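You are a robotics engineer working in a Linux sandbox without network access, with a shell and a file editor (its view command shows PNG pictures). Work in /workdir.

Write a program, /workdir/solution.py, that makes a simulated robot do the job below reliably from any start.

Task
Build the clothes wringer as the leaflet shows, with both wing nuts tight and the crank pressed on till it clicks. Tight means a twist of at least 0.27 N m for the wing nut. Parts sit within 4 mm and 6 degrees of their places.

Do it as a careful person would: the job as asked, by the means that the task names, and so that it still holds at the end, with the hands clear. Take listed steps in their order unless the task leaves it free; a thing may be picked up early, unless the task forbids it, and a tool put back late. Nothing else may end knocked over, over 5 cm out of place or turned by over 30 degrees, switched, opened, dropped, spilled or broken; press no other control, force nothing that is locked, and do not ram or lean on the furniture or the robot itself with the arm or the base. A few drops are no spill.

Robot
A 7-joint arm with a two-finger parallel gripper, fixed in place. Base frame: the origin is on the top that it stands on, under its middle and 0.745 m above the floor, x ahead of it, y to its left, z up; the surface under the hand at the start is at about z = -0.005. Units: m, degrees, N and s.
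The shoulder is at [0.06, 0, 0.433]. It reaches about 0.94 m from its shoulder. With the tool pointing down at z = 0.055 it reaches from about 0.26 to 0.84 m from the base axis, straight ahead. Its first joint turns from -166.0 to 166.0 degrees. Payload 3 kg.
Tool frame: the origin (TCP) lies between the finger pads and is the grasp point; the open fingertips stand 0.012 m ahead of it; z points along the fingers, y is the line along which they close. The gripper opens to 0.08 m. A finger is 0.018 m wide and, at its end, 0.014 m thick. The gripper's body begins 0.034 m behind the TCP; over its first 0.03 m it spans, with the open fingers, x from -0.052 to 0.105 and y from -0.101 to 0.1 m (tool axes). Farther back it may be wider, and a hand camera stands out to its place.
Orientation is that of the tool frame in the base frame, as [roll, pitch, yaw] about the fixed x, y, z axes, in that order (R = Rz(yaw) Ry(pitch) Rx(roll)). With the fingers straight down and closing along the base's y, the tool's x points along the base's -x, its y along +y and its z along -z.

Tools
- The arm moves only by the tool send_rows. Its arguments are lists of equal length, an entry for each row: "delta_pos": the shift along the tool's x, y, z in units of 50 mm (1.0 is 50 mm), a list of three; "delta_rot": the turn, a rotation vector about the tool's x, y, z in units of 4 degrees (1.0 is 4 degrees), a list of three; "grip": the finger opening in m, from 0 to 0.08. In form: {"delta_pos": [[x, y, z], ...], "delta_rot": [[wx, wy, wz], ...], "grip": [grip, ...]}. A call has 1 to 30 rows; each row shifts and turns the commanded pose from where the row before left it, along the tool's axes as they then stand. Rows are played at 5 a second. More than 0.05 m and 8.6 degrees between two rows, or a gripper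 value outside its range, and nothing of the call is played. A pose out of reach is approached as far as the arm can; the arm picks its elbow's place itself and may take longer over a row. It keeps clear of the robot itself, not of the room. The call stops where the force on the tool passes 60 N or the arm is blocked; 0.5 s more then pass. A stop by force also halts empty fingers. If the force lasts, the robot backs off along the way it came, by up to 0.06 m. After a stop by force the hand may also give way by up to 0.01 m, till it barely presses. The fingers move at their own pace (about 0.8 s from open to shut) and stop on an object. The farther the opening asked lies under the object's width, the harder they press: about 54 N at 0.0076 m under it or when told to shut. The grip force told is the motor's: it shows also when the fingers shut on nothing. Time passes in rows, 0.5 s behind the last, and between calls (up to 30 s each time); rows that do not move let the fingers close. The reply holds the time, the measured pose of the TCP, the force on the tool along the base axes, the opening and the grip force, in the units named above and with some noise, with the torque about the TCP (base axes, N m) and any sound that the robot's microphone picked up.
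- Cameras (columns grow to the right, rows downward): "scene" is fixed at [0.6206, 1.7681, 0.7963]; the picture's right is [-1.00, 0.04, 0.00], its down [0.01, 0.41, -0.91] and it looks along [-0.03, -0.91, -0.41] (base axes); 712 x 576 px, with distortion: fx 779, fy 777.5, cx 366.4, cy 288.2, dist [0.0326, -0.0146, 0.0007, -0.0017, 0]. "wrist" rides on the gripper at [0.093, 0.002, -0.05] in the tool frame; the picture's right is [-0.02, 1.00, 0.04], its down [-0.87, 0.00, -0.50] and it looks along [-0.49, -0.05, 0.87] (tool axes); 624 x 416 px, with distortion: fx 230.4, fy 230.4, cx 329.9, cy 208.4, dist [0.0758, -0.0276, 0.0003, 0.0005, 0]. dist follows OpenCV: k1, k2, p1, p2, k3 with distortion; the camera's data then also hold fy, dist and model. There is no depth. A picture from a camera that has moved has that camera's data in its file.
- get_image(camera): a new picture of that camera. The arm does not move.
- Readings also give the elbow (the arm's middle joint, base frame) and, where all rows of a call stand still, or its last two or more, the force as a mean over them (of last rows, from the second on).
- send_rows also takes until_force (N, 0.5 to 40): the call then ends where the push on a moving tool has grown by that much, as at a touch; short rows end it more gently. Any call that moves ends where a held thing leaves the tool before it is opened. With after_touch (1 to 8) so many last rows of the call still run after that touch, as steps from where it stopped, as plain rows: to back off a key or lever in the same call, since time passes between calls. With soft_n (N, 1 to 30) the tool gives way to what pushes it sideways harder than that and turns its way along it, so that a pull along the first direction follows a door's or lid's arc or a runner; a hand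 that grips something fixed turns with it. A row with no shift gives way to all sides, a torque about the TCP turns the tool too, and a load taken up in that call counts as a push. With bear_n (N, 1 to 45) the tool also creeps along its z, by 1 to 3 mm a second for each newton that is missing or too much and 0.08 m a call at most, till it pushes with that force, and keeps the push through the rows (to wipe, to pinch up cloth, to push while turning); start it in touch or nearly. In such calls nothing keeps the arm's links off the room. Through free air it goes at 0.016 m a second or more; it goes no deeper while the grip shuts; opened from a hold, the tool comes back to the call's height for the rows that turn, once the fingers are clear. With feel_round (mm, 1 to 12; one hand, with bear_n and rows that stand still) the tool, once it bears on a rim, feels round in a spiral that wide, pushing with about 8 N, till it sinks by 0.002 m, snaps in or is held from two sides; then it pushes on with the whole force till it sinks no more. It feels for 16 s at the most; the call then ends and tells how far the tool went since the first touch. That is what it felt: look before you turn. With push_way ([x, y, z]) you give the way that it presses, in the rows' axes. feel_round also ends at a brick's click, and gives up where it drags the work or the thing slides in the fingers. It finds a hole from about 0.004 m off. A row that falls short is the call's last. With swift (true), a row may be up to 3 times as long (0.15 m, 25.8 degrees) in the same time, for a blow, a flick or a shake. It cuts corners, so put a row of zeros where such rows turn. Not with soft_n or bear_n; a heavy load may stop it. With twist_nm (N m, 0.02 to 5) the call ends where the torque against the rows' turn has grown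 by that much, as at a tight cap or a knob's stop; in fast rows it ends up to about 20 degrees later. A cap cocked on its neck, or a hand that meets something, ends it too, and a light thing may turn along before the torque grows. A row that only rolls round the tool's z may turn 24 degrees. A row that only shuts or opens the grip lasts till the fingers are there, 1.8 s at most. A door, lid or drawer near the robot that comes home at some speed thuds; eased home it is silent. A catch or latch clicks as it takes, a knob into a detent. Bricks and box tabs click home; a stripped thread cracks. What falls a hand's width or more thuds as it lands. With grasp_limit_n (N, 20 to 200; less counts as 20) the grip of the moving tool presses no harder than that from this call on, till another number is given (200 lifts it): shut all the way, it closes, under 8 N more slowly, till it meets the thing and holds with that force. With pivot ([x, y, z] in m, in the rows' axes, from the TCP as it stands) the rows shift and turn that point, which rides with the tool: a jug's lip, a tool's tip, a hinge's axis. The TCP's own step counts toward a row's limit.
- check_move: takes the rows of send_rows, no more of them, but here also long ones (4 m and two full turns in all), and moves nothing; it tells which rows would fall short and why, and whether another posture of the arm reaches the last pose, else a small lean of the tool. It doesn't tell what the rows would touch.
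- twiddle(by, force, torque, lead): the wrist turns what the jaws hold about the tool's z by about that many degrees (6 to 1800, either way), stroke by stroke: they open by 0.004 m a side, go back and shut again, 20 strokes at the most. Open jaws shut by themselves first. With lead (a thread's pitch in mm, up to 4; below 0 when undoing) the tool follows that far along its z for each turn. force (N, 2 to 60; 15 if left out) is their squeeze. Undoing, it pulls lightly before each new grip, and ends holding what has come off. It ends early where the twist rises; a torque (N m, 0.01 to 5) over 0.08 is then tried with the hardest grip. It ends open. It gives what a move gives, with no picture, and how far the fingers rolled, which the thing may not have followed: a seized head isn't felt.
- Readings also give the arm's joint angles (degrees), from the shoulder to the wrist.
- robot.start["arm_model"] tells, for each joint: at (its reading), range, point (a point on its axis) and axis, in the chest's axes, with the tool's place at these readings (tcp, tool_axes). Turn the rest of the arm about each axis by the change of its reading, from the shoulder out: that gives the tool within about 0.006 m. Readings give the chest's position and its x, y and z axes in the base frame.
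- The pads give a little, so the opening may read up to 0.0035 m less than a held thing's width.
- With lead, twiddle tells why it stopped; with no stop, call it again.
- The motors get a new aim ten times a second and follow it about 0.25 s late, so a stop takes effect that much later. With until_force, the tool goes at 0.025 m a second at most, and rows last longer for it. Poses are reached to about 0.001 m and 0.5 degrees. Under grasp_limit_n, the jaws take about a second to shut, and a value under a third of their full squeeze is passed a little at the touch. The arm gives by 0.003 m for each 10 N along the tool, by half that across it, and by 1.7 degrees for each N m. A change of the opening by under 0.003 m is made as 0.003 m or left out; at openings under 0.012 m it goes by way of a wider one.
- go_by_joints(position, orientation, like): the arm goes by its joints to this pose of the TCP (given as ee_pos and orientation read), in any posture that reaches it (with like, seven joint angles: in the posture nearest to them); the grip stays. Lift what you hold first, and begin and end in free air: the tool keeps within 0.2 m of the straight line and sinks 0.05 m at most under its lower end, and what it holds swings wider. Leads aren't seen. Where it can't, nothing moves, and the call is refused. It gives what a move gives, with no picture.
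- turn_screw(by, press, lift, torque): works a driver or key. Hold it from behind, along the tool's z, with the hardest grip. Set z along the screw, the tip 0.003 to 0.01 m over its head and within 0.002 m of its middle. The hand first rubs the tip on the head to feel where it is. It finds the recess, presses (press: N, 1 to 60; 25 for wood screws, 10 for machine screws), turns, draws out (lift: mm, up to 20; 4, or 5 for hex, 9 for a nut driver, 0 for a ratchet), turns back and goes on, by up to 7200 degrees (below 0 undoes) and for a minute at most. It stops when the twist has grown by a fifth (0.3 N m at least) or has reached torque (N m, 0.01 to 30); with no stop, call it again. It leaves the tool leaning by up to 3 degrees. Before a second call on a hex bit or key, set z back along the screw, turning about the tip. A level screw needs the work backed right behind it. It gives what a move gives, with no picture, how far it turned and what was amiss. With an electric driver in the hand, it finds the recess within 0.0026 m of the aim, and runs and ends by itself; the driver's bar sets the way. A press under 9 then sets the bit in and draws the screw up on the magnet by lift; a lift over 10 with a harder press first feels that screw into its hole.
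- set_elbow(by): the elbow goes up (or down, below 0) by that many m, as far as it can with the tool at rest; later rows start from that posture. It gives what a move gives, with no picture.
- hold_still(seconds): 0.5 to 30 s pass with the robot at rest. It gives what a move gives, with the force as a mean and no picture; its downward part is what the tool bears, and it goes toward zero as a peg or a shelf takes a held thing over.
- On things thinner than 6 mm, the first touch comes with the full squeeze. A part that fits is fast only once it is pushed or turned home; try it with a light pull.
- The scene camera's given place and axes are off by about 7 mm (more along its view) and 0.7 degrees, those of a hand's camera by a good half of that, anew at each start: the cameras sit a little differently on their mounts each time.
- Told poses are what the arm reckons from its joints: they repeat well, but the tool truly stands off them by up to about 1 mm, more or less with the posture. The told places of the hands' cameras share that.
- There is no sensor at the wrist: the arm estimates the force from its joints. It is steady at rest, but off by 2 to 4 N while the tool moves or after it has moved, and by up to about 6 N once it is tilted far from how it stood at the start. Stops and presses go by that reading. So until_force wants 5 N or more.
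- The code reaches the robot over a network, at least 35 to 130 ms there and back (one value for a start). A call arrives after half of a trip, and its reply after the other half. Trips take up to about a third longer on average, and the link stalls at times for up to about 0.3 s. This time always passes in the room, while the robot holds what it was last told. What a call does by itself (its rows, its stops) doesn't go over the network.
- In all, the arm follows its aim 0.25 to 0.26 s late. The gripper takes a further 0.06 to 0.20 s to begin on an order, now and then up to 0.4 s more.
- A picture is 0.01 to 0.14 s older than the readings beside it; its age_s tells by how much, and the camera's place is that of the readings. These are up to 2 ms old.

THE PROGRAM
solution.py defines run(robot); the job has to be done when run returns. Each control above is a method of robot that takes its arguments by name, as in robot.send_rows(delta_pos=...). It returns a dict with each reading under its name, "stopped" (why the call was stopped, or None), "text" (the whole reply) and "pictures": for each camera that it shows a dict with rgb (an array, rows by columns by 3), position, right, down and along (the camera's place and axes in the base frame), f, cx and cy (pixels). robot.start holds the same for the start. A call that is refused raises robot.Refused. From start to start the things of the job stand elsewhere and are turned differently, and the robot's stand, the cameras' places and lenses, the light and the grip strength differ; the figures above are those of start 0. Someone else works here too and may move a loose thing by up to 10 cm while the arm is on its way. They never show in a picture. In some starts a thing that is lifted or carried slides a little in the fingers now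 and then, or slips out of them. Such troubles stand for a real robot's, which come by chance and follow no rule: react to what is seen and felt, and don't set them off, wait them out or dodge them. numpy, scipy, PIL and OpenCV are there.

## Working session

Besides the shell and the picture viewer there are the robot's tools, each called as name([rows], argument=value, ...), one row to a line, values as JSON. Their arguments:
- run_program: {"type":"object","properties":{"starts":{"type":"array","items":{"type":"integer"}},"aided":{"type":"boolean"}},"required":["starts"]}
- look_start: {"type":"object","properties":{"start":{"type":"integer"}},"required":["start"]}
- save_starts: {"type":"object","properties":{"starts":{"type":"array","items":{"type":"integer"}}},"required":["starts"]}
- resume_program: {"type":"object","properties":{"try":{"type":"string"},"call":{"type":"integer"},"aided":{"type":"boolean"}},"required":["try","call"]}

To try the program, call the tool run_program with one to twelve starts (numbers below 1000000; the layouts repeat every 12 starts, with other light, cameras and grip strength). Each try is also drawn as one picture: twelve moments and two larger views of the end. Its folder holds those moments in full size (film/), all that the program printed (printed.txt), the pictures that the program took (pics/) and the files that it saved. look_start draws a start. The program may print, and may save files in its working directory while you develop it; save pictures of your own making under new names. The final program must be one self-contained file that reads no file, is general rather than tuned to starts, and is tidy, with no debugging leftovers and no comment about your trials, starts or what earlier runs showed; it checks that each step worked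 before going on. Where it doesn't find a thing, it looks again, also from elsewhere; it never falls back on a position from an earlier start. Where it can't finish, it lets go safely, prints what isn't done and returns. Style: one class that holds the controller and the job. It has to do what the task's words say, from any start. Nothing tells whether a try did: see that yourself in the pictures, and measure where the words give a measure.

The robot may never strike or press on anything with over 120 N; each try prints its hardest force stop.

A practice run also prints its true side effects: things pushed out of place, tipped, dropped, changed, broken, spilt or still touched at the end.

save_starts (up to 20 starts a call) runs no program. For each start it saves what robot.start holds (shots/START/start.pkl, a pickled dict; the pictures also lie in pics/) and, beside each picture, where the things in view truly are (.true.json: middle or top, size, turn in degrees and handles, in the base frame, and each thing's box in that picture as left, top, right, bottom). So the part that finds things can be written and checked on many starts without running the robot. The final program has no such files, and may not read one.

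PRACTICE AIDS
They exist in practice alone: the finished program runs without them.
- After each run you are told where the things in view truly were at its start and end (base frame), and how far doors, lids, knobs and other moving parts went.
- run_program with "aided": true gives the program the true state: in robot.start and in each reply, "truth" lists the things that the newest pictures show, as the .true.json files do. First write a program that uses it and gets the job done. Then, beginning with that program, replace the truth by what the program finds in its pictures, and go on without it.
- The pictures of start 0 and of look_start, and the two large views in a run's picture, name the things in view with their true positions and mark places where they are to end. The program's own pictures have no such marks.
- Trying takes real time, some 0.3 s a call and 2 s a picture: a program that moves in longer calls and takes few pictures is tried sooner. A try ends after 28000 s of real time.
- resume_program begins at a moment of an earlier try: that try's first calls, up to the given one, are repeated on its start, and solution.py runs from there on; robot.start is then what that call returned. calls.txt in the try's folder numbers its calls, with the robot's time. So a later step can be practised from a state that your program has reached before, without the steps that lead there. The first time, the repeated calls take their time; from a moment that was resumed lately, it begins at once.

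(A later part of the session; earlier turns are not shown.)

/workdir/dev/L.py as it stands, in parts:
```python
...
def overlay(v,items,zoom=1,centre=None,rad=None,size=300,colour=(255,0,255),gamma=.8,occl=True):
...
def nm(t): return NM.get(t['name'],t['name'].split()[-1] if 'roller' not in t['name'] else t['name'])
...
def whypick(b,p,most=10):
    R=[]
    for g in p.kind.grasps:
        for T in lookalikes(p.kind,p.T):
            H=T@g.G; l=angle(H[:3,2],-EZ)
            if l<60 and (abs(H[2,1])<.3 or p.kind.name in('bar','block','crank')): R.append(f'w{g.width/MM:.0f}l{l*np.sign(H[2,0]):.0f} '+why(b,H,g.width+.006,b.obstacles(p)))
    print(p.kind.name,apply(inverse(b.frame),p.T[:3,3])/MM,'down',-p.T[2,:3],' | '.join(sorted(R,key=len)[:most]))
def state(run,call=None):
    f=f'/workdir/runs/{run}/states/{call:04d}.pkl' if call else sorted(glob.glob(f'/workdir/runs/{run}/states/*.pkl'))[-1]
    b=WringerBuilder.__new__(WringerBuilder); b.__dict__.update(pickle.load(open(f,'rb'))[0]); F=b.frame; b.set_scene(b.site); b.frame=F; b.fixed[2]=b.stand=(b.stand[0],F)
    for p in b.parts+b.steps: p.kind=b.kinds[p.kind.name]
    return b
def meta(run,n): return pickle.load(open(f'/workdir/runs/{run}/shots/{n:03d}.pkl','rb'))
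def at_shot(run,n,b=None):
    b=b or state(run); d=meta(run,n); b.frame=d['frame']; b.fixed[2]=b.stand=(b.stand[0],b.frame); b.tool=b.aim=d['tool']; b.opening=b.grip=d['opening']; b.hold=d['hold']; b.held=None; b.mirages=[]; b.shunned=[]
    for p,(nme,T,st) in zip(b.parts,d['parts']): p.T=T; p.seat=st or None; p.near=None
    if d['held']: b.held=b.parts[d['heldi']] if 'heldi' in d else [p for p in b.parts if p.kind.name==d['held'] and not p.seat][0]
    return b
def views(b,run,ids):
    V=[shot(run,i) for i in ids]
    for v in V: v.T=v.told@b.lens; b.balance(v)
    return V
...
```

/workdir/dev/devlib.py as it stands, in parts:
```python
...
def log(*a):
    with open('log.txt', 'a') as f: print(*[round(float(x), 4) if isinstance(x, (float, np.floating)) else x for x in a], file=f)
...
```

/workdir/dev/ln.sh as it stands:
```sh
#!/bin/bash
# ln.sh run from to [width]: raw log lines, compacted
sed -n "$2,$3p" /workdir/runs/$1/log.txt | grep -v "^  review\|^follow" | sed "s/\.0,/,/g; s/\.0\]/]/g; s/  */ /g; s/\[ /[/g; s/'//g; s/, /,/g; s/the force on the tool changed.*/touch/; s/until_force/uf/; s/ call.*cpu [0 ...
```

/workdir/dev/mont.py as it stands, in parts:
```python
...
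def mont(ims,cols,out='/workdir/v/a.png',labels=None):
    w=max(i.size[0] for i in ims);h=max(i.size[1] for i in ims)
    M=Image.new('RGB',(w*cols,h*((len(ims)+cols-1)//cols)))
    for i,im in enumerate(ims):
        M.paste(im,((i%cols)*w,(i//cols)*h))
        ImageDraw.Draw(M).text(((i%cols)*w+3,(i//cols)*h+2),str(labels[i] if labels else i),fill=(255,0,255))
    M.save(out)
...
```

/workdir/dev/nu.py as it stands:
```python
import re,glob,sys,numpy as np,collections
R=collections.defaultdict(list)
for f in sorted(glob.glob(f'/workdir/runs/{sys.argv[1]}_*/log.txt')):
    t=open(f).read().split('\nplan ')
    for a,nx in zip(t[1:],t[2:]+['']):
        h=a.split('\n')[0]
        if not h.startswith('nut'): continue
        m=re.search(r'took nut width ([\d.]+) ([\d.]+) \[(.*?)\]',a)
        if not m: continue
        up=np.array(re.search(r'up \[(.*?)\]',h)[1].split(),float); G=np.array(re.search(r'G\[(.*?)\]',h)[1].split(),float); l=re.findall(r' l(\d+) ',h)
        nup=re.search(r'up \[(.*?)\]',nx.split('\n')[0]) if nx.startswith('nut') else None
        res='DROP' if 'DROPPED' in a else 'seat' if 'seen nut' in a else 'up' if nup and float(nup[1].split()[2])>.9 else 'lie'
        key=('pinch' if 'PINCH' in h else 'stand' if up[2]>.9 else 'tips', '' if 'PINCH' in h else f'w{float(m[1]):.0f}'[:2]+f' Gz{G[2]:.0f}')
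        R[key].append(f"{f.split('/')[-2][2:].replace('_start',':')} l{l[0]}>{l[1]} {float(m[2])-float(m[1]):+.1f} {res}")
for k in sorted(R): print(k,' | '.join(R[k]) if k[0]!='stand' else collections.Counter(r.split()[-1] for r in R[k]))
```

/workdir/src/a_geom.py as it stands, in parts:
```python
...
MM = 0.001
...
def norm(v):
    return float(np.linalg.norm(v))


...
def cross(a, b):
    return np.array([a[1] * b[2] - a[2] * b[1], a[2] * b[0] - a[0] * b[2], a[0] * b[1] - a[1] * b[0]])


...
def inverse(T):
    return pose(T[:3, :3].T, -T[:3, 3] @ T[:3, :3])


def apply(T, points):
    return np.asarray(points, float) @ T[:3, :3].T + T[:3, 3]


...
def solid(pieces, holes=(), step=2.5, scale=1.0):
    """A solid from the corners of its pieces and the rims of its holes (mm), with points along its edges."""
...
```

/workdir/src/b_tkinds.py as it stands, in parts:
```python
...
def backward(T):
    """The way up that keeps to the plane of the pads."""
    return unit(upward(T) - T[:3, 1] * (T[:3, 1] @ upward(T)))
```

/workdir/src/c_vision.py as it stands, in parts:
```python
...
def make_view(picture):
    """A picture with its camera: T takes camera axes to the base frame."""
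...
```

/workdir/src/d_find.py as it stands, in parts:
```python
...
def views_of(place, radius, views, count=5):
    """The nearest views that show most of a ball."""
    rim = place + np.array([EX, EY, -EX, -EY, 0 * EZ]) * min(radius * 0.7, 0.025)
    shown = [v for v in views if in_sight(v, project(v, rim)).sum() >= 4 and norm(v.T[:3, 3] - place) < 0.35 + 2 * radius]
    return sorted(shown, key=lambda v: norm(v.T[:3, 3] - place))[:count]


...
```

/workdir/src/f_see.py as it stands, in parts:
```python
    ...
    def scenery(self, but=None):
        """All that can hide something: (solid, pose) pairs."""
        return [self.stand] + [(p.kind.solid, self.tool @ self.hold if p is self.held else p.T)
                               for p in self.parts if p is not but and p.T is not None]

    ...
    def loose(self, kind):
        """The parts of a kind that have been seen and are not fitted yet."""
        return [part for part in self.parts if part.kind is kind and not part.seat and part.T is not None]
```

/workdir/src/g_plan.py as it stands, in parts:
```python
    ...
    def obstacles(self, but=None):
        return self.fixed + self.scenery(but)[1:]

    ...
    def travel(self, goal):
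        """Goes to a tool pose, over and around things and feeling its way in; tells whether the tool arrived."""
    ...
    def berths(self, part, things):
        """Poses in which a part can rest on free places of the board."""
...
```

```bash
cd /workdir/dev && cat > e1.py <<'EOF'
from L import *
ims=[]
for run,n,name,look in (('030_start25',97,'bar',98),('030_start26',161,'washer',162),('030_start31',144,'shelf',145)):
    b=at_shot(run,n); p=b.loose(b.kinds[name])[0]; whypick(b,p,6); v=views(b,run,[look])[0]
    ims.append(overlay(v,[(p.kind.solid,p.T),b.rests],centre=apply(p.T,p.kind.solid.middle),rad=p.kind.solid.radius+.03,size=400))
    print([ (round(c,1),(apply(inverse(b.frame),T[:3,3])/MM).round()) for c,T in b.berths(p,b.obstacles(p))][:2])
for run,pos in (('030_start27',[0.476, 0.308, 0.019]),('030_start28',[0.348, 0.499, 0.008]),('030_start30',[0.49, 0.197, 0.078])):
    b=state(run); N=len(glob.glob(f'/workdir/runs/{run}/shots/*')); V=views(b,run,range(N-25,N+1)); v=views_of(np.array(pos),.02,V)[0]; print(apply(inverse(b.frame),pos)/MM)
    ims.append(overlay(v,[b.rests],centre=np.array(pos),rad=.05 if '30_start30' not in run else .13,size=400))
mont(ims,3)
EOF
python e1.py; cat mont.py
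```

```text
bar [-202.82  -41.02   29.14] down [-0.01  0.02  1.  ] 
[(np.float64(2.0), array([ -97., -174.,   -0.]))]
washer [-109.21 -140.77   -0.53] down [-0. -0. -1.] w21l0 OK | w21l0 OK | w21l0 OK | w21l0 OK | w21l0 OK | w21l0 OK
[(np.float64(1.0), array([ 324., -116.,   -1.])), (np.float64(1.1), array([283., -56.,  -1.]))]
shelf [  65.34 -121.83    0.64] down [-0.    0.01 -1.  ] w34l21 F:board-7.1 | w34l15 F:board-8.0 | w34l15 F:board-6.1 | w34l21 F:board-7.0 | w34l13 F:board-7.2 | w34l15 F:board-8.1
[(np.float64(0.4), array([ 271., -174.,   -0.])), (np.float64(0.4), array([ 271., -174.,   -0.]))]
[ 107.94 -139.47   18.11]
[ 238.22 -123.79    6.85]
[  0.31 -35.8   68.98]
import sys,pickle
from PIL import Image, ImageDraw
def mont(ims,cols,out='/workdir/v/a.png',labels=None):
    w=max(i.size[0] for i in ims);h=max(i.size[1] for i in ims)
    M=Image.new('RGB',(w*cols,h*((len(ims)+cols-1)//cols)))
    for i,im in enumerate(ims):
        M.paste(im,((i%cols)*w,(i//cols)*h))
        ImageDraw.Draw(M).text(((i%cols)*w+3,(i//cols)*h+2),str(labels[i] if labels else i),fill=(255,0,255))
    M.save(out)
if __name__=='__main__':
    S=pickle.load(open(f'runs/{sys.argv[1]}/shots.pkl','rb'))
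    idx=list(eval(sys.argv[2]))
    mont([Image.fromarray(S[i]['pic']['rgb']).rotate(180 if S[i]['cam']=='wrist' else 0) for i in idx],int(sys.argv[3]),labels=idx)
```

View /workdir/v/a.png

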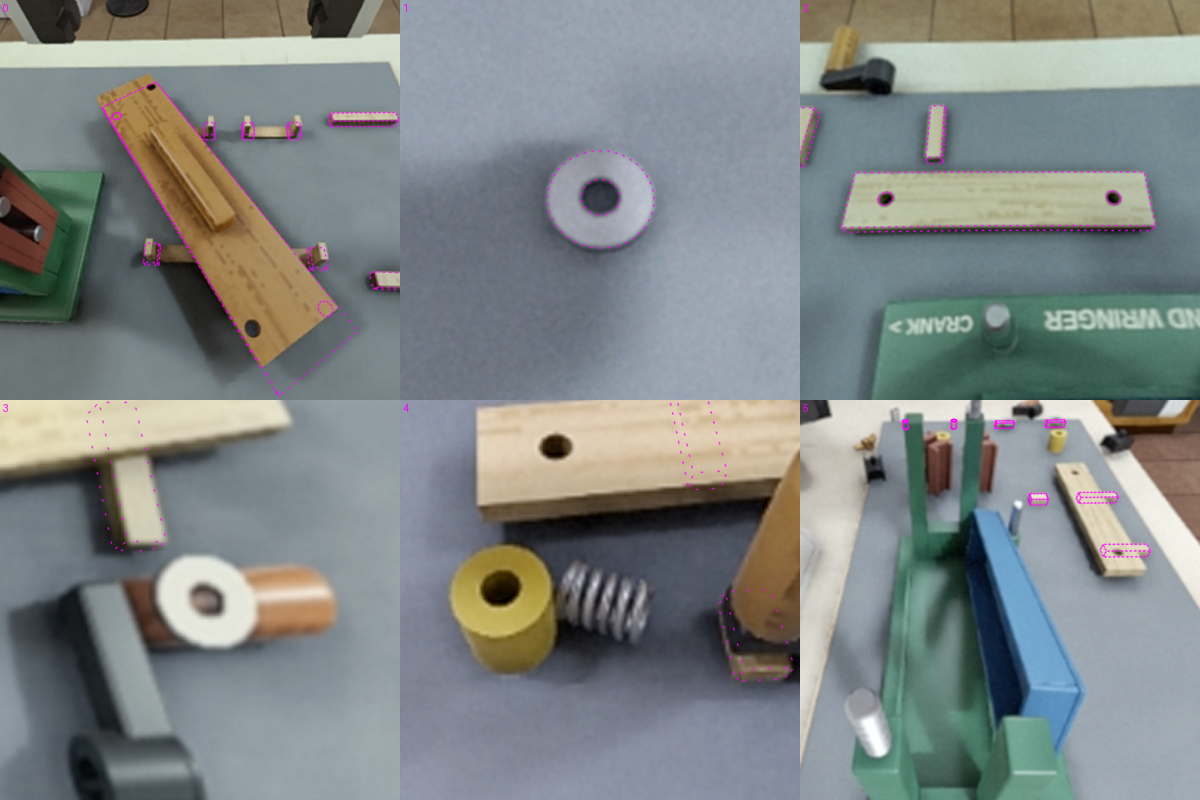

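```bash
cd /workdir && cat > dev/ev2.sh <<'EOF'
#!/bin/bash
# ev2.sh run label [n] [width] [from-pattern]: events with shot and line numbers
awk -v L="== CHECK $2 " 'index($0,L){on=1} /^  shot/{s=$2; next} /^  play|^  review|^follow|^travel.*\] False|^snug|^stroke|^press/{next} on{print NR"#"s, $0}' /workdir/runs/$1/log.txt | sed "s/\.0,/,/g; s/\.0\]/]/g; s/  */ /g; s/\[ /[/g; s/'//g; s/, /,/g; s/np.float64//g; s/array//g; s/ tilt [0-9]*//g; s/moves /m/; s/cost /c/" | sed -n "/${5:-CHECK}/,\$p" | cut -c1-${4:-150} | head -${3:-30}
EOF
bash dev/ev2.sh 030_start35 11 32 150 DROPPED; grep -n "passed 60\|blocked" runs/030_start35/log.txt | cut -c1-260
```

```text
934#152 DROPPED washer 0.0 0.019
953#156 SEEK washer 4 [((0.95),([250.4,-125.4,-0.6]))]
963#159 EXAMINE washer 3
964#159 inspect washer 0.76 [0.76,0.51,0.74] moved [-0. -0. -0.] 0.0 TRUE[1.4 0.7 0.4]
965#159 plan washer m1 c6.0 at [250.4 -125.3 -0.6] up [-0. 0. 1.] l0 h80 > l0 h80 drop 0 w21 G[-0. 0. 14.] PINCH
976#161 inspect washer 0.76 [0.74,0.69] moved [0.1 0.1 -0. ] 0.0 TRUE[1.4 0.6 0.4]
981#161 took washer width 21.0 7.9 [0.1 -0. 0.9] 0.1
983#161 DROPPED washer 0.0 0.0079
1002#165 SEEK washer 4 [((0.95),([251.5,-125.4,-0.6]))]
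1012#168 EXAMINE washer 3
1013#168 inspect washer 0.77 [0.78,0.53,0.74] moved [0. 0.3 0. ] 0.0 TRUE[1.2 0.7 0.4]
1014#168 plan washer m1 c6.0 at [251.6 -125.6 -0.6] up [0. 0. 1.] l0 h80 > l0 h80 drop 0 w21 G[0. 0. 14.] PINCH
1025#170 inspect washer 0.77 [0.77,0.69] moved [0.1 -0.1 -0. ] 0.0 TRUE[1.1 0.7 0.4]
1030#170 took washer width 21.0 18.2 [0.4 0.3 -0.6] 26.3
1047#173 EXAMINE washer 3
1048#173 inspect washer 0.81 [0.74,0.74,0.76] moved [-0.5 0.4 -0. ] 0.0 TRUE[1.2 0.2 0.4]
1049#173 plan washer m1 c6.3 at [316.2 -78.9 -0.6] up [-0. -0. 1.] l0 h245 > l0 h245 drop 0 w21 G[-0. -0. 14.] PINCH
1059#175 inspect washer 0.77 [0.71,0.73] moved [0.3 -0.4 0. ] 0.0 TRUE[0.7 0.4 0.4]
1064#175 took washer width 20.9 0.2 [0.7 -0.1 0.6] 0.0
1066#175 TAKE FAILED
1077#178 EXAMINE washer 3
1078#178 inspect washer 0.81 [0.77,0.72,0.75] moved [-0.7 1.2 -0. ] 0.0 TRUE[1.4 0.6 0.4]
1079#178 plan washer m1 c6.3 at [317. -79.3 -0.6] up [-0. 0. 1.] l0 h65 > l0 h245 drop 0 w21 G[-0. 0. 14.] PINCH
1090#180 inspect washer 0.75 [0.71,0.71] moved [0.1 0. 0.1] 0.0 TRUE[1.4 0.6 0.5]
1095#180 took washer width 20.9 18.2 [0.3 -0.5 -0.4] 26.8
1103#180 plan washer m1 c6.8 at [-19.7 -177.5 -0.5] up [0. -0. 1.] l0 h245 > l0 h360 drop 3 w21 G[0. 0. 12.5] 
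1111#182 inspect washer 0.79 [0.74,0.75] moved [-3.9 -2. -0. ] 0.0 TRUE[0.8 0.3 0.4]
1116#182 took washer width 20.9 18.2 [-0.6 -0.6 0.1] 25.8
1122#183 hold washer 2.7 [-1.9 0. 1.7] [0. -1.5 -0. ] 0.52 [0.55,0.56,0.57,0.56,0.56,0.57] TRUE[1.9 -0.3 -0.3] TRUE[3.8 -0.2 -1.9]
1126#183 left -0.3 of 13.3 [0. 0. 0.] TRUE[1.3 0.3 0.2]
1131#184 seen washer 1 [0.57,0.57,0.57] [-0.2 -0.2 -0.3] 0.3 merit 0.2 seat TRUE[1.4 0.3 0.4]
1132#184 == CHECK 12 call 611 real 1493 cpu 162 sim 1148.3
```

```bash
cd /workdir && bash dev/ev2.sh 030_start34 15 30 190
```

```text
1353#177 == CHECK 15 call 790 real 2377 cpu 159 sim 1534.4
1354#177 plan guide m1 c6.3 at [252.5 -76.4 -0.5] up [0. -0. 1.] l16 h264 > l16 h270 drop 2 w21 G[0.8 0. 16.7] 
1363#179 inspect guide 0.74 [0.69,0.68] moved [0.2 0. -0.1] 0.0 TRUE[0.4 -0.4 0.4]
1368#179 took guide width 20.7 18.6 [-0.1 -0.1 0.6] 53.6
1374#180 hold guide 5.7 [-0.9 0. 5.5] [0. -0.4 0. ] 0.06 [0.06,0.1,0.34,0.33,0.34,0.34] TRUE[0.1 -8.3 -0.4] TRUE[0.1 -7.5 -5.9]
1375#180 SLID
1376#180 REPLAN True True True
1381#181 hold guide 2.3 [-1.3 -0. -0.9] [-0. -7.5 -0. ] 0.33 [0.33,0.38,0.37,0.38,0.35,0.35] TRUE[-0.3 -7.1 -5.9] TRUE[-0.3 -7.1 -5.5]
1382#181 SLID
1383#181 REPLAN True True True
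1388#182 hold guide 1.1 [1. -0. -0.3] [-0. 0.9 -0. ] 0.38 [0.39,0.38,0.35,0.39,0.38,0.38] TRUE[0.3 -6.2 -6.1] TRUE[0.3 -5.6 -5.4]
1393#182 left 14.6 of 18.9 [0. 0. 0.] TRUE[-0.3 -5.7 -6.4]
1395#183 hold guide 2.6 [1.4 0. 1. ] [0. 8.6 0. ] 0.27 [0.27,0.32,0.32,0.32,0.32,0.32] TRUE[-0.2 -6.3 -6.5] TRUE[-0.2 -6.3 -7. ]
1396#183 SLID
1398#183 REPLAN True True True
1403#184 hold guide 0.4 [0.4 0. -0.1] [0. 0.1 0. ] 0.37 [0.36,0.36,0.35,0.35,0.36,0.37] TRUE[-0.2 -7.3 -5.9] TRUE[-0.2 -7. -5.7]
1408#184 left 14.0 of 18.9 [0. 0. 0.] TRUE[-0. -6.8 -5.9]
1410#185 hold guide 0.0 [0. 0. 0.] [0. -0. 0.] 0.0 [0,0,0,0,0,0] TRUE[0.2 -6.9 -6.3] TRUE[0.2 -6.9 -6.3]
1415#185 left 14.0 of 18.9 [-0.8 -0.9 -0. ] TRUE[-0.3 -7.1 -5.9]
1420#185 left 13.7 of 18.9 [0.4 -1.1 -0. ] TRUE[0.6 -7. -6.2]
1425#185 left 13.7 of 18.9 [1.2 -0.3 -0. ] TRUE[0.4 -7. -6.2]
1430#185 left 13.8 of 18.9 [0.8 0.9 0. ] TRUE[-0. -7.5 -6.1]
1435#185 left 13.7 of 18.9 [-0.4 1.1 0. ] TRUE[0.2 -6.5 -6.2]
1440#185 left 13.5 of 18.9 [-1.2 0.3 0. ] TRUE[0. -7.3 -6.4]
1442#185 REPLAN True False False
1447#186 hold guide 4.7 [0.8 -0. -2.2] [0. -7.4 0. ] 0.26 [0.27,0.37,0.38,0.38,0.37,0.39] TRUE[0.5 -7.4 -6.9] TRUE[0.5 -5.8 -4.7]
1448#186 SLID
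1449#186 REPLAN True True False
1454#187 hold guide 3.8 [3.3 -0. -1. ] [-0. 2.9 -0. ] 0.32 [0.32,0.32,0.38,0.36,0.38,0.35] TRUE[0. -4.8 -5. ] TRUE[-0.1 -2.7 -2.8]
1455#187 SLID
```

```bash
cd /workdir/dev && cat > e1.py <<'EOF'
from L import *
ims=[]
for run,ns in (('030_start34',(180,182,184,185)),('030_start32',()),):
    b=state(run)
    for n in ns:
        d=meta(run,n); v=views(b,run,[n])[0]; s=b.kinds[d['held']].solid; T=v.tool@d['hold']
        ims.append(overlay(v,[(s,T)],centre=v.tool[:3,3],rad=.035,size=300))
        print(n,[(t['name'],apply(inverse(v.tool),t['centre'])/MM,t.get('tilt')) for t in d['truth'] if norm(np.array(t['centre'])-v.tool[:3,3])<.03],apply(d['hold'],s.middle)/MM, v.tool[2,:3])
mont(ims,4)
EOF
python e1.py; cd ..; bash dev/ln.sh 030_start34 1364 1374;  grep -n "force stop\|60 N\|N; \|stopped" runs/030_start35/calls.txt | head -5; python - <<'EOF'
import re
for i,l in enumerate(open('/workdir/runs/030_start35/log.txt')):
    if l.startswith('  play') and 'until_force' not in l and 'twist_nm' not in l and not l.rstrip().endswith(']'): print(i+1,l[:20],l[l.rindex(']'):][:150])
EOF
```

```text
180 [('cloth guide', array([ 7.22, -0.06,  8.08]), 0)] [-0.84  0.    6.1 ] [ 0.28 -0.   -0.96]
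182 [('cloth guide', array([ 6.63, -0.24,  8.29]), 8)] [-1.51  0.01 11.27] [ 0.41 -0.   -0.91]
184 [('cloth guide', array([6.93, 0.18, 7.98]), 1)] [-1.7   0.01 11.7 ] [ 0.27 -0.   -0.96]
185 [('cloth guide', array([ 6.66, -0.18,  7.45]), 1)] [-1.7   0.01 11.7 ] [ 0.27 -0.   -0.96]
 play 2 at [252.5 -78. 42.1] err [0.1 0.3 0. ] 0.08 [0.9,0.2,1] open 0.0325 q [51,41,-6,125,13,31,-3] 
 play 9 {uf: 9} at [252.3 -77.3 19.4] err [0. 0.1 0.2] 0.25 [0.7,0.3,0.2] open 0.0325 q [50,44,-6,123,14,29,-4] 
 play 2 {uf: 9} at [252.4 -77.3 16.4] err [-0.1 0. 0.4] 0.49 [1.4,-0.1,-0.1] open 0.0325 q [50,45,-6,123,14,29,-4] 
 play 2 {grasp_limit_n: 200} at [252.5 -77.6 16.8] err [0. 0.2 0.8] 0.1 [1.2,0,0.2] open 0.0186 q [50,45,-6,123,13,29,-4] 
took guide width 20.7 18.6 [-0.1 -0.1 0.6] 53.6
 play 6 at [252.4 -77.4 41.5] err [-0.1 0.1 0.5] 0.1 [0.8,0.7,-1.2] open 0.0186 q [50,41,-6,125,13,31,-3] 
travel [66.2 -52.8 122.3] [109,250] False
 play 13 at [66.1 -52.4 197.5] err [-0.3 -0.3 0.2] 0.13 [-0.2,-0.1,0.4] open 0.0186 q [42,19,-19,130,1,47,-21] 
 play 22 {uf: 10} at [66.7 -53.5 123.3] err [0. 0.6 1.2] 0.31 [0,-0.3,1.2] open 0.0186 q [39,30,-16,128,4,38,-23] 
 shot 180 sim 1558.9
hold guide 5.7 [-0.9 0. 5.5] [0. -0.4 0. ] 0.06 [0.06,0.1,0.34,0.33,0.34,0.34] TRUE[0.1 -8.3 -0.4] tilt 0 TRUE[0.1 -7.5 -5.9] tilt 0
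108   play 27  at [325.3 ] left the tool

200   play 13  at [   7. ] left the tool

333   play 22  at [ 266. ] left the tool

394   play 10  at [326.9 ] left the tool

689   play 14  at [ -70. ] stopped in row 5: the held thing left the tool; the commanded pose is now the measured one

933   play 17  at [ 246. ] left the tool

980   play 2 {'grasp_lim ] stopped in row 1: the force on the tool passed its limit at 80 N (the readings are from after the stop); the commanded pose is now the measured one
```

View /workdir/v/a.png

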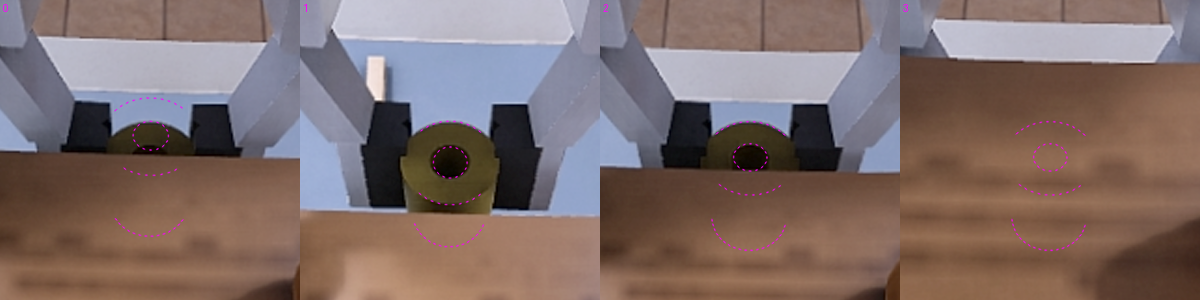

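```bash
cd /workdir/dev && cat > t_sl2.py <<'EOF'
from L import *
import collections
R=collections.defaultdict(list); N=collections.Counter()
for run in sorted(os.path.basename(d) for d in glob.glob(f'/workdir/runs/{sys.argv[1]}')):
    if not os.path.exists(f'/workdir/runs/{run}/states'): continue
    b=state(run); last=None
    for n in range(1,len(glob.glob(f'/workdir/runs/{run}/shots/*'))+1):
        d=meta(run,n)
        if d['held'] and not last and d['truth']:
            tool=make_view({**d['pic'],'rgb':np.zeros((4,4,3),np.uint8)}).told@inverse(d['mount']); s=b.kinds[d['held']].solid; c=apply(tool@d['hold'],s.middle)
            t=[np.array(t['centre']) for t in d['truth'] if nm(t)==d['held'] and norm(t['centre']-c)<.03]
            if t:
                e=min(t,key=lambda x:norm(x-c))-c; dn=-backward(tool); N[d['held']]+=1
                a,h=e@dn/MM,e@cross(tool[:3,1],dn)/MM
                if np.hypot(a,h)>2.6: R[d['held']].append(f"{run[1:3]}:{run.split('t')[-1]}#{n} d{a:.0f} x{h:.0f}")
        last=d['held']
for k in N: print(k,N[k],' | '.join(R[k]))
EOF
python t_sl2.py '0[23][0345]_*' 2>&1 | tail -14 | cut -c1-400; cd ..; bash dev/ln.sh 030_start35 977 983 150
```

```text
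pan 37 25:25#16 d3 x1
fork 87 30:26#53 d5 x-2 | 30:26#65 d2 x-1
drive roller 35 
top roller 35 24:6#38 d-1 x-2 | 25:32#35 d3 x-0
block 76 23:9#44 d4 x1 | 30:32#63 d7 x1
bar 43 23:9#62 d5 x0 | 24:4#73 d4 x1 | 24:6#71 d7 x-1 | 25:31#76 d5 x-0 | 25:32#55 d3 x-0 | 25:33#60 d-3 x-1 | 30:33#76 d-4 x0
washer 51 
shelf 37 
guide 40 30:32#134 d3 x1 | 30:34#180 d-0 x8
crank 51 24:6#131 d3 x-0
 play 2 at [250.4 -126.1 22.4] err [0.5 0.2 -0.3] 0.18 [-0.3,-0.3,-0.2] open 0.0319 q [27,54,23,110,-46,26,-141] 
 play 3 {uf: 9} at [250.5 -125.3 16.6] err [0.3 0.1 -0.1] 0.13 [0.1,1.3,0.6] open 0.0319 q [28,55,22,109,-47,25,-140] 
 play 2 {uf: 9} at [250.7 -125.3 13.7] err [-0.1 0.1 0.2] 0.18 [0.3,-1.1,1.4] open 0.0319 q [28,55,23,109,-46,26,-141] 
 play 2 {grasp_limit_n: 30} at [250.4 -125.3 14.3] err [0.2 0. 0.8] 0.38 [-0.6,-1.6,1] open 0.0079 q [27,55,23,109,-46,25,-141] stopped in row 1: the 
took washer width 21.0 7.9 [0.1 -0. 0.9] 0.1
 play 6 at [250.9 -126. 39.1] err [0. 0.8 -0.2] 0.14 [2,-0.8,-0.3] open 0.0 q [26,52,25,111,-45,27,-141] 
DROPPED washer 0.0 0.0079
```

```bash
cd /workdir && bash dev/ev2.sh 030_start34 12 44 140 | grep -v EXAMINE; python dev/nu.py 030
```

```text
716#105 == CHECK 12 call 391 real 1157 cpu 123 sim 779.5
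717#105 plan crank m1 c14.1 at [170.1 -66.8 8.9] up [-0. 1. -0.] l0 h108 > l0 h317 drop 0 w19 G[3. 4. 9.4] 
728#107 inspect crank 0.6 [0.55,0.53] moved [2.4 3.8 0. ] 1.6 TRUE[1.3 0.1 0.6]
733#107 took crank width 18.7 18.8 [-0.2 0.4 -0.3] 52.4
739#108 hold crank 1.7 [-0.1 -0.2 -1.1] [-0.3 -3. -0.2] 0.39 [0.48,0.52,0.49,0.49,0.52,0.53] TRUE[-0.2 -0.8 0.1] TRUE[-0.3 -1. 0.4]
753#111 inspect nut 0.6 [0.52,0.59,0.56] moved [-0.1 -0. 0. ] 0.2 
764#114 inspect nut 0.56 [0.52,0.55,0.5] moved [-0.1 -0.4 -0. ] 0.2 
765#114 plan nut m1 c1.9 at [234. -135.2 6.8] up [-0.3 -0.9 -0. ] l0 h287 > l0 h197 drop 0 w36 G[-0.7 -7.7 8.9] PINCH
777#116 inspect nut 0.6 [0.56,0.59] moved [0.5 0. -0. ] 0.9 
782#116 took nut width 35.5 0.0 [0.1 0.3 -0.2] 40.2
784#116 TAKE FAILED
796#119 inspect nut 0.02 [0,0.05,0] moved [7.7 -5.3 -0.1] 14.8 
797#119 wider 0.09
798#119 LOST nut
809#122 inspect nut 0.58 [0.54,0.58,0.52] moved [-0.2 0.1 0.1] 0.1 
810#122 plan nut m1 c3.9 at [287.4 120.4 -2.4] up [0.3 -0.9 -0. ] l20 h92 > l20 h92 drop 0 w32 G[2.4 -9.1 14.2] PINCH
818#124 inspect nut 0.51 [0.48,0.49] moved [0.2 -0. -0.1] 1.1 
835#128 SEEK nut 4 [((0.79),([210.6,-83.2,6.7]))]
836#128 plan nut m3 c28.8 at [210.6 -83.2 6.7] up [0.3 -0.9 0. ] l2 h290 > l2 h6 drop 0 w36 G[1.9 -6.3 17.8] 
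847#130 inspect nut 0.61 [0.58,0.57] moved [-0.2 0.2 0. ] 0.6 
853#130 took nut width 36.5 34.5 [0.4 -0.1 -0.8] 52.0
856#130 SOUND 468 [heard: thud]
858#130 DROPPED nut 0.0 0.0345
872#134 SEEK nut 4 [((0.8),([45.4,-150.4,6.7]))]
883#137 inspect nut 0.62 [0.53,0.62,0.57] moved [-0.1 -0.1 -0. ] 0.2 
894#140 inspect nut 0.58 [0.5,0.57,0.54] moved [-0.3 0. 0. ] 1.1 
895#140 plan nut m1 c3.3 at [45.4 -150.3 6.7] up [-0.3 -0.9 -0. ] l20 h242 > l20 h242 drop 0 w24 G[-5.7 -8. 11.3] PINCH
902#142 inspect nut 0.72 [0.66,0.67] moved [0.2 -0.3 -0. ] 0.2 
907#142 took nut width 23.9 11.9 [0.2 -0.5 2.4] 52.7
915#142 plan nut m2 c17.3 at [9.8 -181. 6.6] up [0.3 0.9 -0. ] l20 h344 > l53 h184 drop 0 w36 G[2.5 8.5 20.2] 
922#144 inspect nut 0.61 [0.6,0.56] moved [6.4 -2. 0.2] 12.0 
923#144 plan nut m3 c27.4 at [4. -184.3 6.8] up [-0.3 -0.9 0. ] l2 h332 > l2 h359 drop 0 w36 G[-1.9 -6.3 17.8] 
930#146 inspect nut 0.61 [0.58,0.58] moved [-0.2 0.1 -0.2] 0.1 
936#146 took nut width 36.5 34.5 [0.5 -0.2 -1. ] 52.6
941#147 hold nut 0.6 [-0.2 0.1 -0.5] [-0.2 -0.9 0.1] 0.45 [0.52,0.52,0.52,0.52,0.52,0.51] 
945#147 plan nut m2 c16.9 at [10.2 -178.3 6.8] up [0.3 0.9 0. ] l45 h180 > l28 h63 drop 0 w36 G[2.7 8.9 20.1] 
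953#149 inspect nut 0.63 [0.6,0.59] moved [0.3 0.2 -0.2] 0.2 
959#149 took nut width 36.5 34.8 [0.1 -0.3 -0.4] 51.9
('pinch', '') 0:24 l0>0 -16.4 lie | 0:32 l20>20 -35.2 lie | 0:34 l0>0 -35.5 lie | 0:34 l20>20 -12.0 lie | 0:34 l20>20 -16.4 lie
('stand', 'w1 Gz14') Counter({'seat': 12})
('tips', 'w3 Gz18') 0:34 l2>2 -2.0 DROP | 0:34 l2>2 -2.0 lie
('tips', 'w3 Gz19') 0:31 l38>34 -1.1 up
('tips', 'w3 Gz20') 0:24 l20>53 -1.7 up | 0:24 l20>53 -34.1 lie | 0:31 l20>53 -1.3 up | 0:32 l20>53 -0.9 up | 0:32 l20>53 -0.9 up | 0:34 l45>28 -1.7 up | 0:34 l45>28 -1.7 up | 0:35 l20>53 -1.7 up | 0:35 l45>28 -1.7 up
('tips', 'w3 Gz21') 0:33 l45>28 -0.9 up | 0:33 l20>53 -0.9 DROP | 0:33 l20>53 -0.9 up
```

```bash
cd /workdir && bash dev/ev2.sh 030_start26 1 46 150 DROPPED | grep -v "EXAMINE\|SLID\|TAKE F"; echo; bash dev/ev2.sh 030_start35 9 14 150
```

```text
104#21 DROPPED fork 0.0 0.0233
121#25 SEEK fork 4 [((0.79),([119.1,50. ,24.4]))]
122#25 plan fork m3 c34.3 at [366.6 113.4 1.9] up [1. 0. -0.] l20 h320 > l20 h147 drop 0 w40 G[4.7 0. 28.6] 
132#27 inspect fork 0.67 [0.64,0.62] moved [-0.1 0.2 0.1] 0.1 TRUE[0.4 -0.7 0.7]
140#27 plan fork m3 c35.0 at [366.9 113.4 2. ] up [-1. -0. -0.] l20 h140 > l20 h327 drop 0 w40 G[-4.7 0. 28.6] 
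151#29 inspect fork 0.69 [0.64,0.66] moved [0.3 -0.5 -0.1] 0.0 TRUE[-0.2 -0.6 0.6]
159#29 plan fork m3 c39.3 at [366.3 113.4 1.9] up [1. -0. -0.] l20 h320 > l20 h147 drop 0 w40 G[4.7 0. 28.6] 
169#31 inspect fork 0.66 [0.62,0.63] moved [-0.4 0.3 0. ] 0.0 TRUE[0.2 -0.5 0.6]
177#31 plan fork m3 c40.0 at [366.7 113.5 2. ] up [-1. -0. -0.] l20 h140 > l20 h327 drop 0 w40 G[-4.7 0. 28.6] 
188#33 inspect fork 0.68 [0.64,0.65] moved [0.3 -0.6 -0. ] 0.0 TRUE[-0.4 -0.4 0.6]
206#36 inspect fork 0.61 [0.57,0.4,0.59] moved [-0.2 0.5 0.2] 0.1 TRUE[0.1 -0.6 0.8]
217#39 inspect fork 0.62 [0.59,0.55,0.5] moved [0.4 0.4 0.8] 0.7 TRUE[0.1 -0.7 -0.1]
218#39 plan fork m1 c3.5 at [366.6 113.5 2.2] up [-1. 0. -0.] l38 h312 > l38 h267 drop 0 w43 G[-3.9 0.4 28.1] PINCH
227#41 inspect fork 0.62 [0.6,0.57] moved [-0. 0.3 -0.2] 0.1 TRUE[0.4 -0.7 0.6]
232#41 took fork width 42.9 40.6 [0.1 -0.6 0.2] 58.7
240#41 plan fork m2 c24.8 at [326.2 -151.9 11.3] up [1. -0. -0.] l15 h275 > l67 h297 drop 0 w40 G[4.8 0. 31.6] 
251#43 LOST washer
254#43 LOST spring
255#43 inspect fork 0.65 [0.7,0.55] moved [1.2 -3.4 0.3] 7.8 TRUE[-0.2 0. 0.4]
274#47 LOST washer
276#47 SEEK washer 4 [((0.7),([388.4,-97.6,7.3])),((0.7),([388.4,-97.6,7.3])),((0.65),([388.7,-177.7,7.2]))]
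277#47 SEEK spring 4 [((0.54),([381.7,-44.7,-0.6]))]
278#47 plan fork m2 c25.2 at [322.7 -151. 11.6] up [1. -0. -0.] l15 h267 > l67 h297 drop 0 w40 G[4.8 0. 31.6] 
291#49 inspect fork 0.69 [0.7,0.61] moved [0.1 -0.1 -0.1] 0.0 TRUE[-0.3 -0.1 0.3]
296#49 took fork width 40.1 40.6 [-0.2 -0.2 0.3] 58.8
302#50 hold fork 0.6 [0.2 0. -0.5] [-0.1 -0.3 -0. ] 0.6 [0.64,0.65,0.65,0.64,0.62,0.64] TRUE[0. 0.1 0.1] TRUE[0.1 -0.2 0.4]
306#50 plan fork m1 c10.1 at [323.8 -121.4 -0.5] up [0. 0. 1.] l0 h207 > l0 h90 drop 9 w24 G[0. -11.1 61.6] 
321#52 inspect fork 0.66 [0.61,0.62] moved [-0. 0.4 0. ] 0.4 TRUE[0. -0.2 -0.2]
326#52 took fork width 23.9 23.3 [-0.2 -0.3 0.1] 59.5
333#53 hold fork 11.6 [-8.1 0.1 5.4] [-0. -7.9 -0.1] 0.32 [0.33,0.34,0.6,0.61,0.6,0.6] TRUE[-0.4 -2.1 4.8] TRUE[-0.4 1.8 -0.8]
335#53 REPLAN True True True
340#54 hold fork 1.8 [1.6 0. -0.6] [0. 0.7 0. ] 0.5 [0.5,0.5,0.5,0.52,0.44,0.49] TRUE[-0.1 -1.2 -0.5] TRUE[-0. -0.1 0.3]
345#54 left 61.1 of 63.5 [0. 0. 0.] TRUE[0.6 -2.5 -2.3]
347#55 hold fork 6.5 [5.6 0. -1.5] [0. 4.2 0.2] 0.4 [0.42,0.45,0.51,0.53,0.46,0.48] TRUE[0.9 -2.7 -2.1] TRUE[0.9 0.4 0. ]
350#55 REPLAN True True True
355#56 hold fork 1.8 [-1.5 0. 0.5] [-0.1 -0.8 -0. ] 0.55 [0.58,0.58,0.6,0.6,0.57,0.55] TRUE[0.2 -0.7 0.8] TRUE[0.2 0.4 0.2]
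360#56 left 93.8 of 93.5 [0. 0. 0.] TRUE[0.2 -0. 0.5]
362#57 hold fork 1.9 [-1.7 -0. 0.3] [-0. -1.2 0. ] 0.55 [0.57,0.58,0.61,0.6,0.57,0.57] TRUE[0.1 -0.3 0.1] TRUE[0.1 0.8 -0.3]

650#95 == CHECK 9 call 341 real 1024 cpu 114 sim 678.6
651#95 plan bar m2 c20.9 at [-406.6 -22.5 -0.9] up [0. -0.3 1. ] l22 h81 > l28 h8 drop 0 w39 G[30.5 -11.7 23.7] PINCH
658#97 inspect bar 0.64 [0.61,0.63] moved [-0. -0.9 1.4] 0.8 TRUE[1. 0.6 0.3]
664#97 took bar width 39.3 40.6 [0.9 -0.8 -3.2] 57.0
673#97 plan bar m1 c5.1 at [-98.6 -177.5 -0.5] up [0. 0. 1.] l0 h5 > l0 h360 drop 0 w16 G[0. 0. 28.2] 
681#99 inspect bar 0.68 [0.64,0.65] moved [0.4 -0.6 0.2] 0.6 TRUE[0.9 -0.2 0.2]
686#99 took bar width 16.0 16.3 [0.1 0.3 0. ] 56.2
690#99 DROPPED bar 0.0 0.0163
704#103 SEEK bar 4 []
751#116 SEEK bar 13 []
752#116 NO PLAN bar
759#118 travel [-326.1 -104.5 220. ] None False
798#128 SEEK bar 12 []
799#128 NO PLAN bar
```

```bash
cd /workdir && bash dev/ln.sh 030_start26 133 139 160; bash dev/ln.sh 030_start26 241 250 150; bash dev/ev2.sh 030_start26 1 22 130 "^362" | grep -v SLID; cd dev; cat > e1.py <<'EOF'
from L import *
ims=[]
for run,n in (('030_start35',101),('030_start26',42),('030_start26',43),('030_start26',53)):
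    b=at_shot(run,n); v=views(b,run,[n])[0]
    ims.append(overlay(v,b.scenery()[1:]+[b.rests],zoom=1))
print([(t['name'],apply(inverse(at_shot('030_start35',104).frame),t['centre'])/MM,t.get('tilt')) for t in meta('030_start35',102)['truth'] if 'bar' in t['name']])
mont(ims,2)
EOF
python e1.py
```

```text
 play 5 at [353.8 124. 21.4] err [0.2 1.1 -0.1] 0.3 [3.1,-0.8,-1.4] open 0.0518 q [22,40,21,148,-72,28,31] 
 play 7 {uf: 9} at [348.6 129.2 13.7] err [0.3 3.7 4.6] 0.39 [2,-1,-1.2] open 0.0518 q [23,42,19,148,-76,27,34] stopped in row 6: touch
 play 3 {uf: 9} at [348.5 129.2 13.9] err [0.2 2.5 4.9] 0.33 [2.4,0.2,0.7] open 0.0518 q [23,41,19,148,-76,27,34] stopped in row 2: touch
 play 6 {uf: 9} at [348.7 129.1 14.1] err [0.5 4.6 7.4] 0.29 [3.3,-0.3,-1.9] open 0.0518 q [23,41,19,148,-76,27,34] stopped in row 3: touch
 play 6 {uf: 9} at [348.9 128.9 14. ] err [0.5 4.9 7.3] 0.34 [2.7,-1.8,4.6] open 0.0518 q [23,42,19,148,-76,27,34] stopped in row 3: touch
TAKE FAILED
 play 7 at [363.8 116.2 37.5] err [0. -0.3 -0.1] 0.14 [1.7,-1,-1.4] open 0.0518 q [21,38,24,149,-68,29,28] 
travel [328.5 -180.2 78.2] [60,80] False
 play 9 at [329.4 -179.2 78.4] err [-1.3 0.3 0.3] 0.38 [2.1,1.3,-1.4] open 0.0526 q [26,42,13,119,-23,22,19] 
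 shot 42 sim 291.3
travel [323.7 -120.3 55.2] [80,80] False
 play 4 at [324. -120. 55.] err [-0.5 0.1 -0.2] 0.2 [1.1,-0.4,0.3] open 0.0526 q [46,42,-10,135,-30,-13,33] 
 shot 43 sim 292.8
362#57 hold fork 1.9 [-1.7 -0. 0.3] [-0. -1.2 0. ] 0.55 [0.57,0.58,0.61,0.6,0.57,0.57] TRUE[0.1 -0.3 0.1] TRUE[0.1 0.8 -0.3]
367#57 left 93.4 of 93.5 [-0.6 -1. -0. ] TRUE[0.5 -0.7 -0.1]
372#57 left 93.4 of 93.5 [0.5 -1.1 -0. ] TRUE[-0.1 -1.4 0. ]
377#57 left 93.4 of 93.5 [1.2 -0.1 -0. ] TRUE[0.4 -1.2 0.1]
382#57 left 93.4 of 93.5 [0.6 1. 0. ] TRUE[0.2 -1.8 0.1]
387#57 left 93.4 of 93.5 [-0.5 1.1 0. ] TRUE[-0.5 -1.1 1. ]
392#57 left 93.2 of 93.5 [-1.2 0.1 0. ] TRUE[-0.4 -1.6 0.9]
394#57 REPLAN True False False
399#58 hold fork 5.3 [-4.8 -0.2 0.9] [0.2 -3.2 -0.3] 0.44 [0.47,0.48,0.54,0.56,0.49,0.53] TRUE[0.5 1.7 0.8] TRUE[0.3 -1.3 -0.5]
401#58 REPLAN True True False
406#59 hold fork 0.4 [0.3 -0.1 -0.2] [0. 0. 0.1] 0.58 [0.58,0.58,0.58,0.58,0.52,0.44] TRUE[-0.2 -1.3 -0.9] TRUE[-0.2 -1. -0.7]
420#62 FRAME MOVED
421#62 plan fork m1 c10.9 at [324.1 -116.2 -0.5] up [0. 0. 1.] l0 h268 > l0 h90 drop 18 w24 G[0. -11.1 61.6] 
434#64 inspect fork 0.63 [0.6,0.58] moved [-1.2 -0. -0.1] 0.7 TRUE[-0.2 0.1 -0.3]
439#64 took fork width 23.9 23.3 [0.8 0.1 -0.2] 58.8
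445#65 hold fork 5.6 [-4.2 -0. 2.3] [0. -4.1 0.1] 0.38 [0.38,0.54,0.61,0.61,0.62,0.59] TRUE[0.1 -1.2 2.3] TRUE[0.1 0.8 -0. ]
447#65 REPLAN True True True
452#66 hold fork 0.2 [0. -0.1 -0. ] [0.2 0. -0.1] 0.58 [0.59,0.59,0.58,0.59,0.57,0.5] TRUE[-0.3 0.7 0.2] TRUE[-0.3 0.6 0.2]
457#66 left 0.4 of 81.5 [0. 0. 0.] TRUE[-0. -0.1 0.1]
462#67 seen fork 1 [0.53,0.53,0.53] [0.2 -0.2 0.6] 0.9 merit 0.17 seat TRUE[0.1 0.2 -0.3]
[('top bar', array([ -92.16, -160.5 ,   13.56]), 0)]
```

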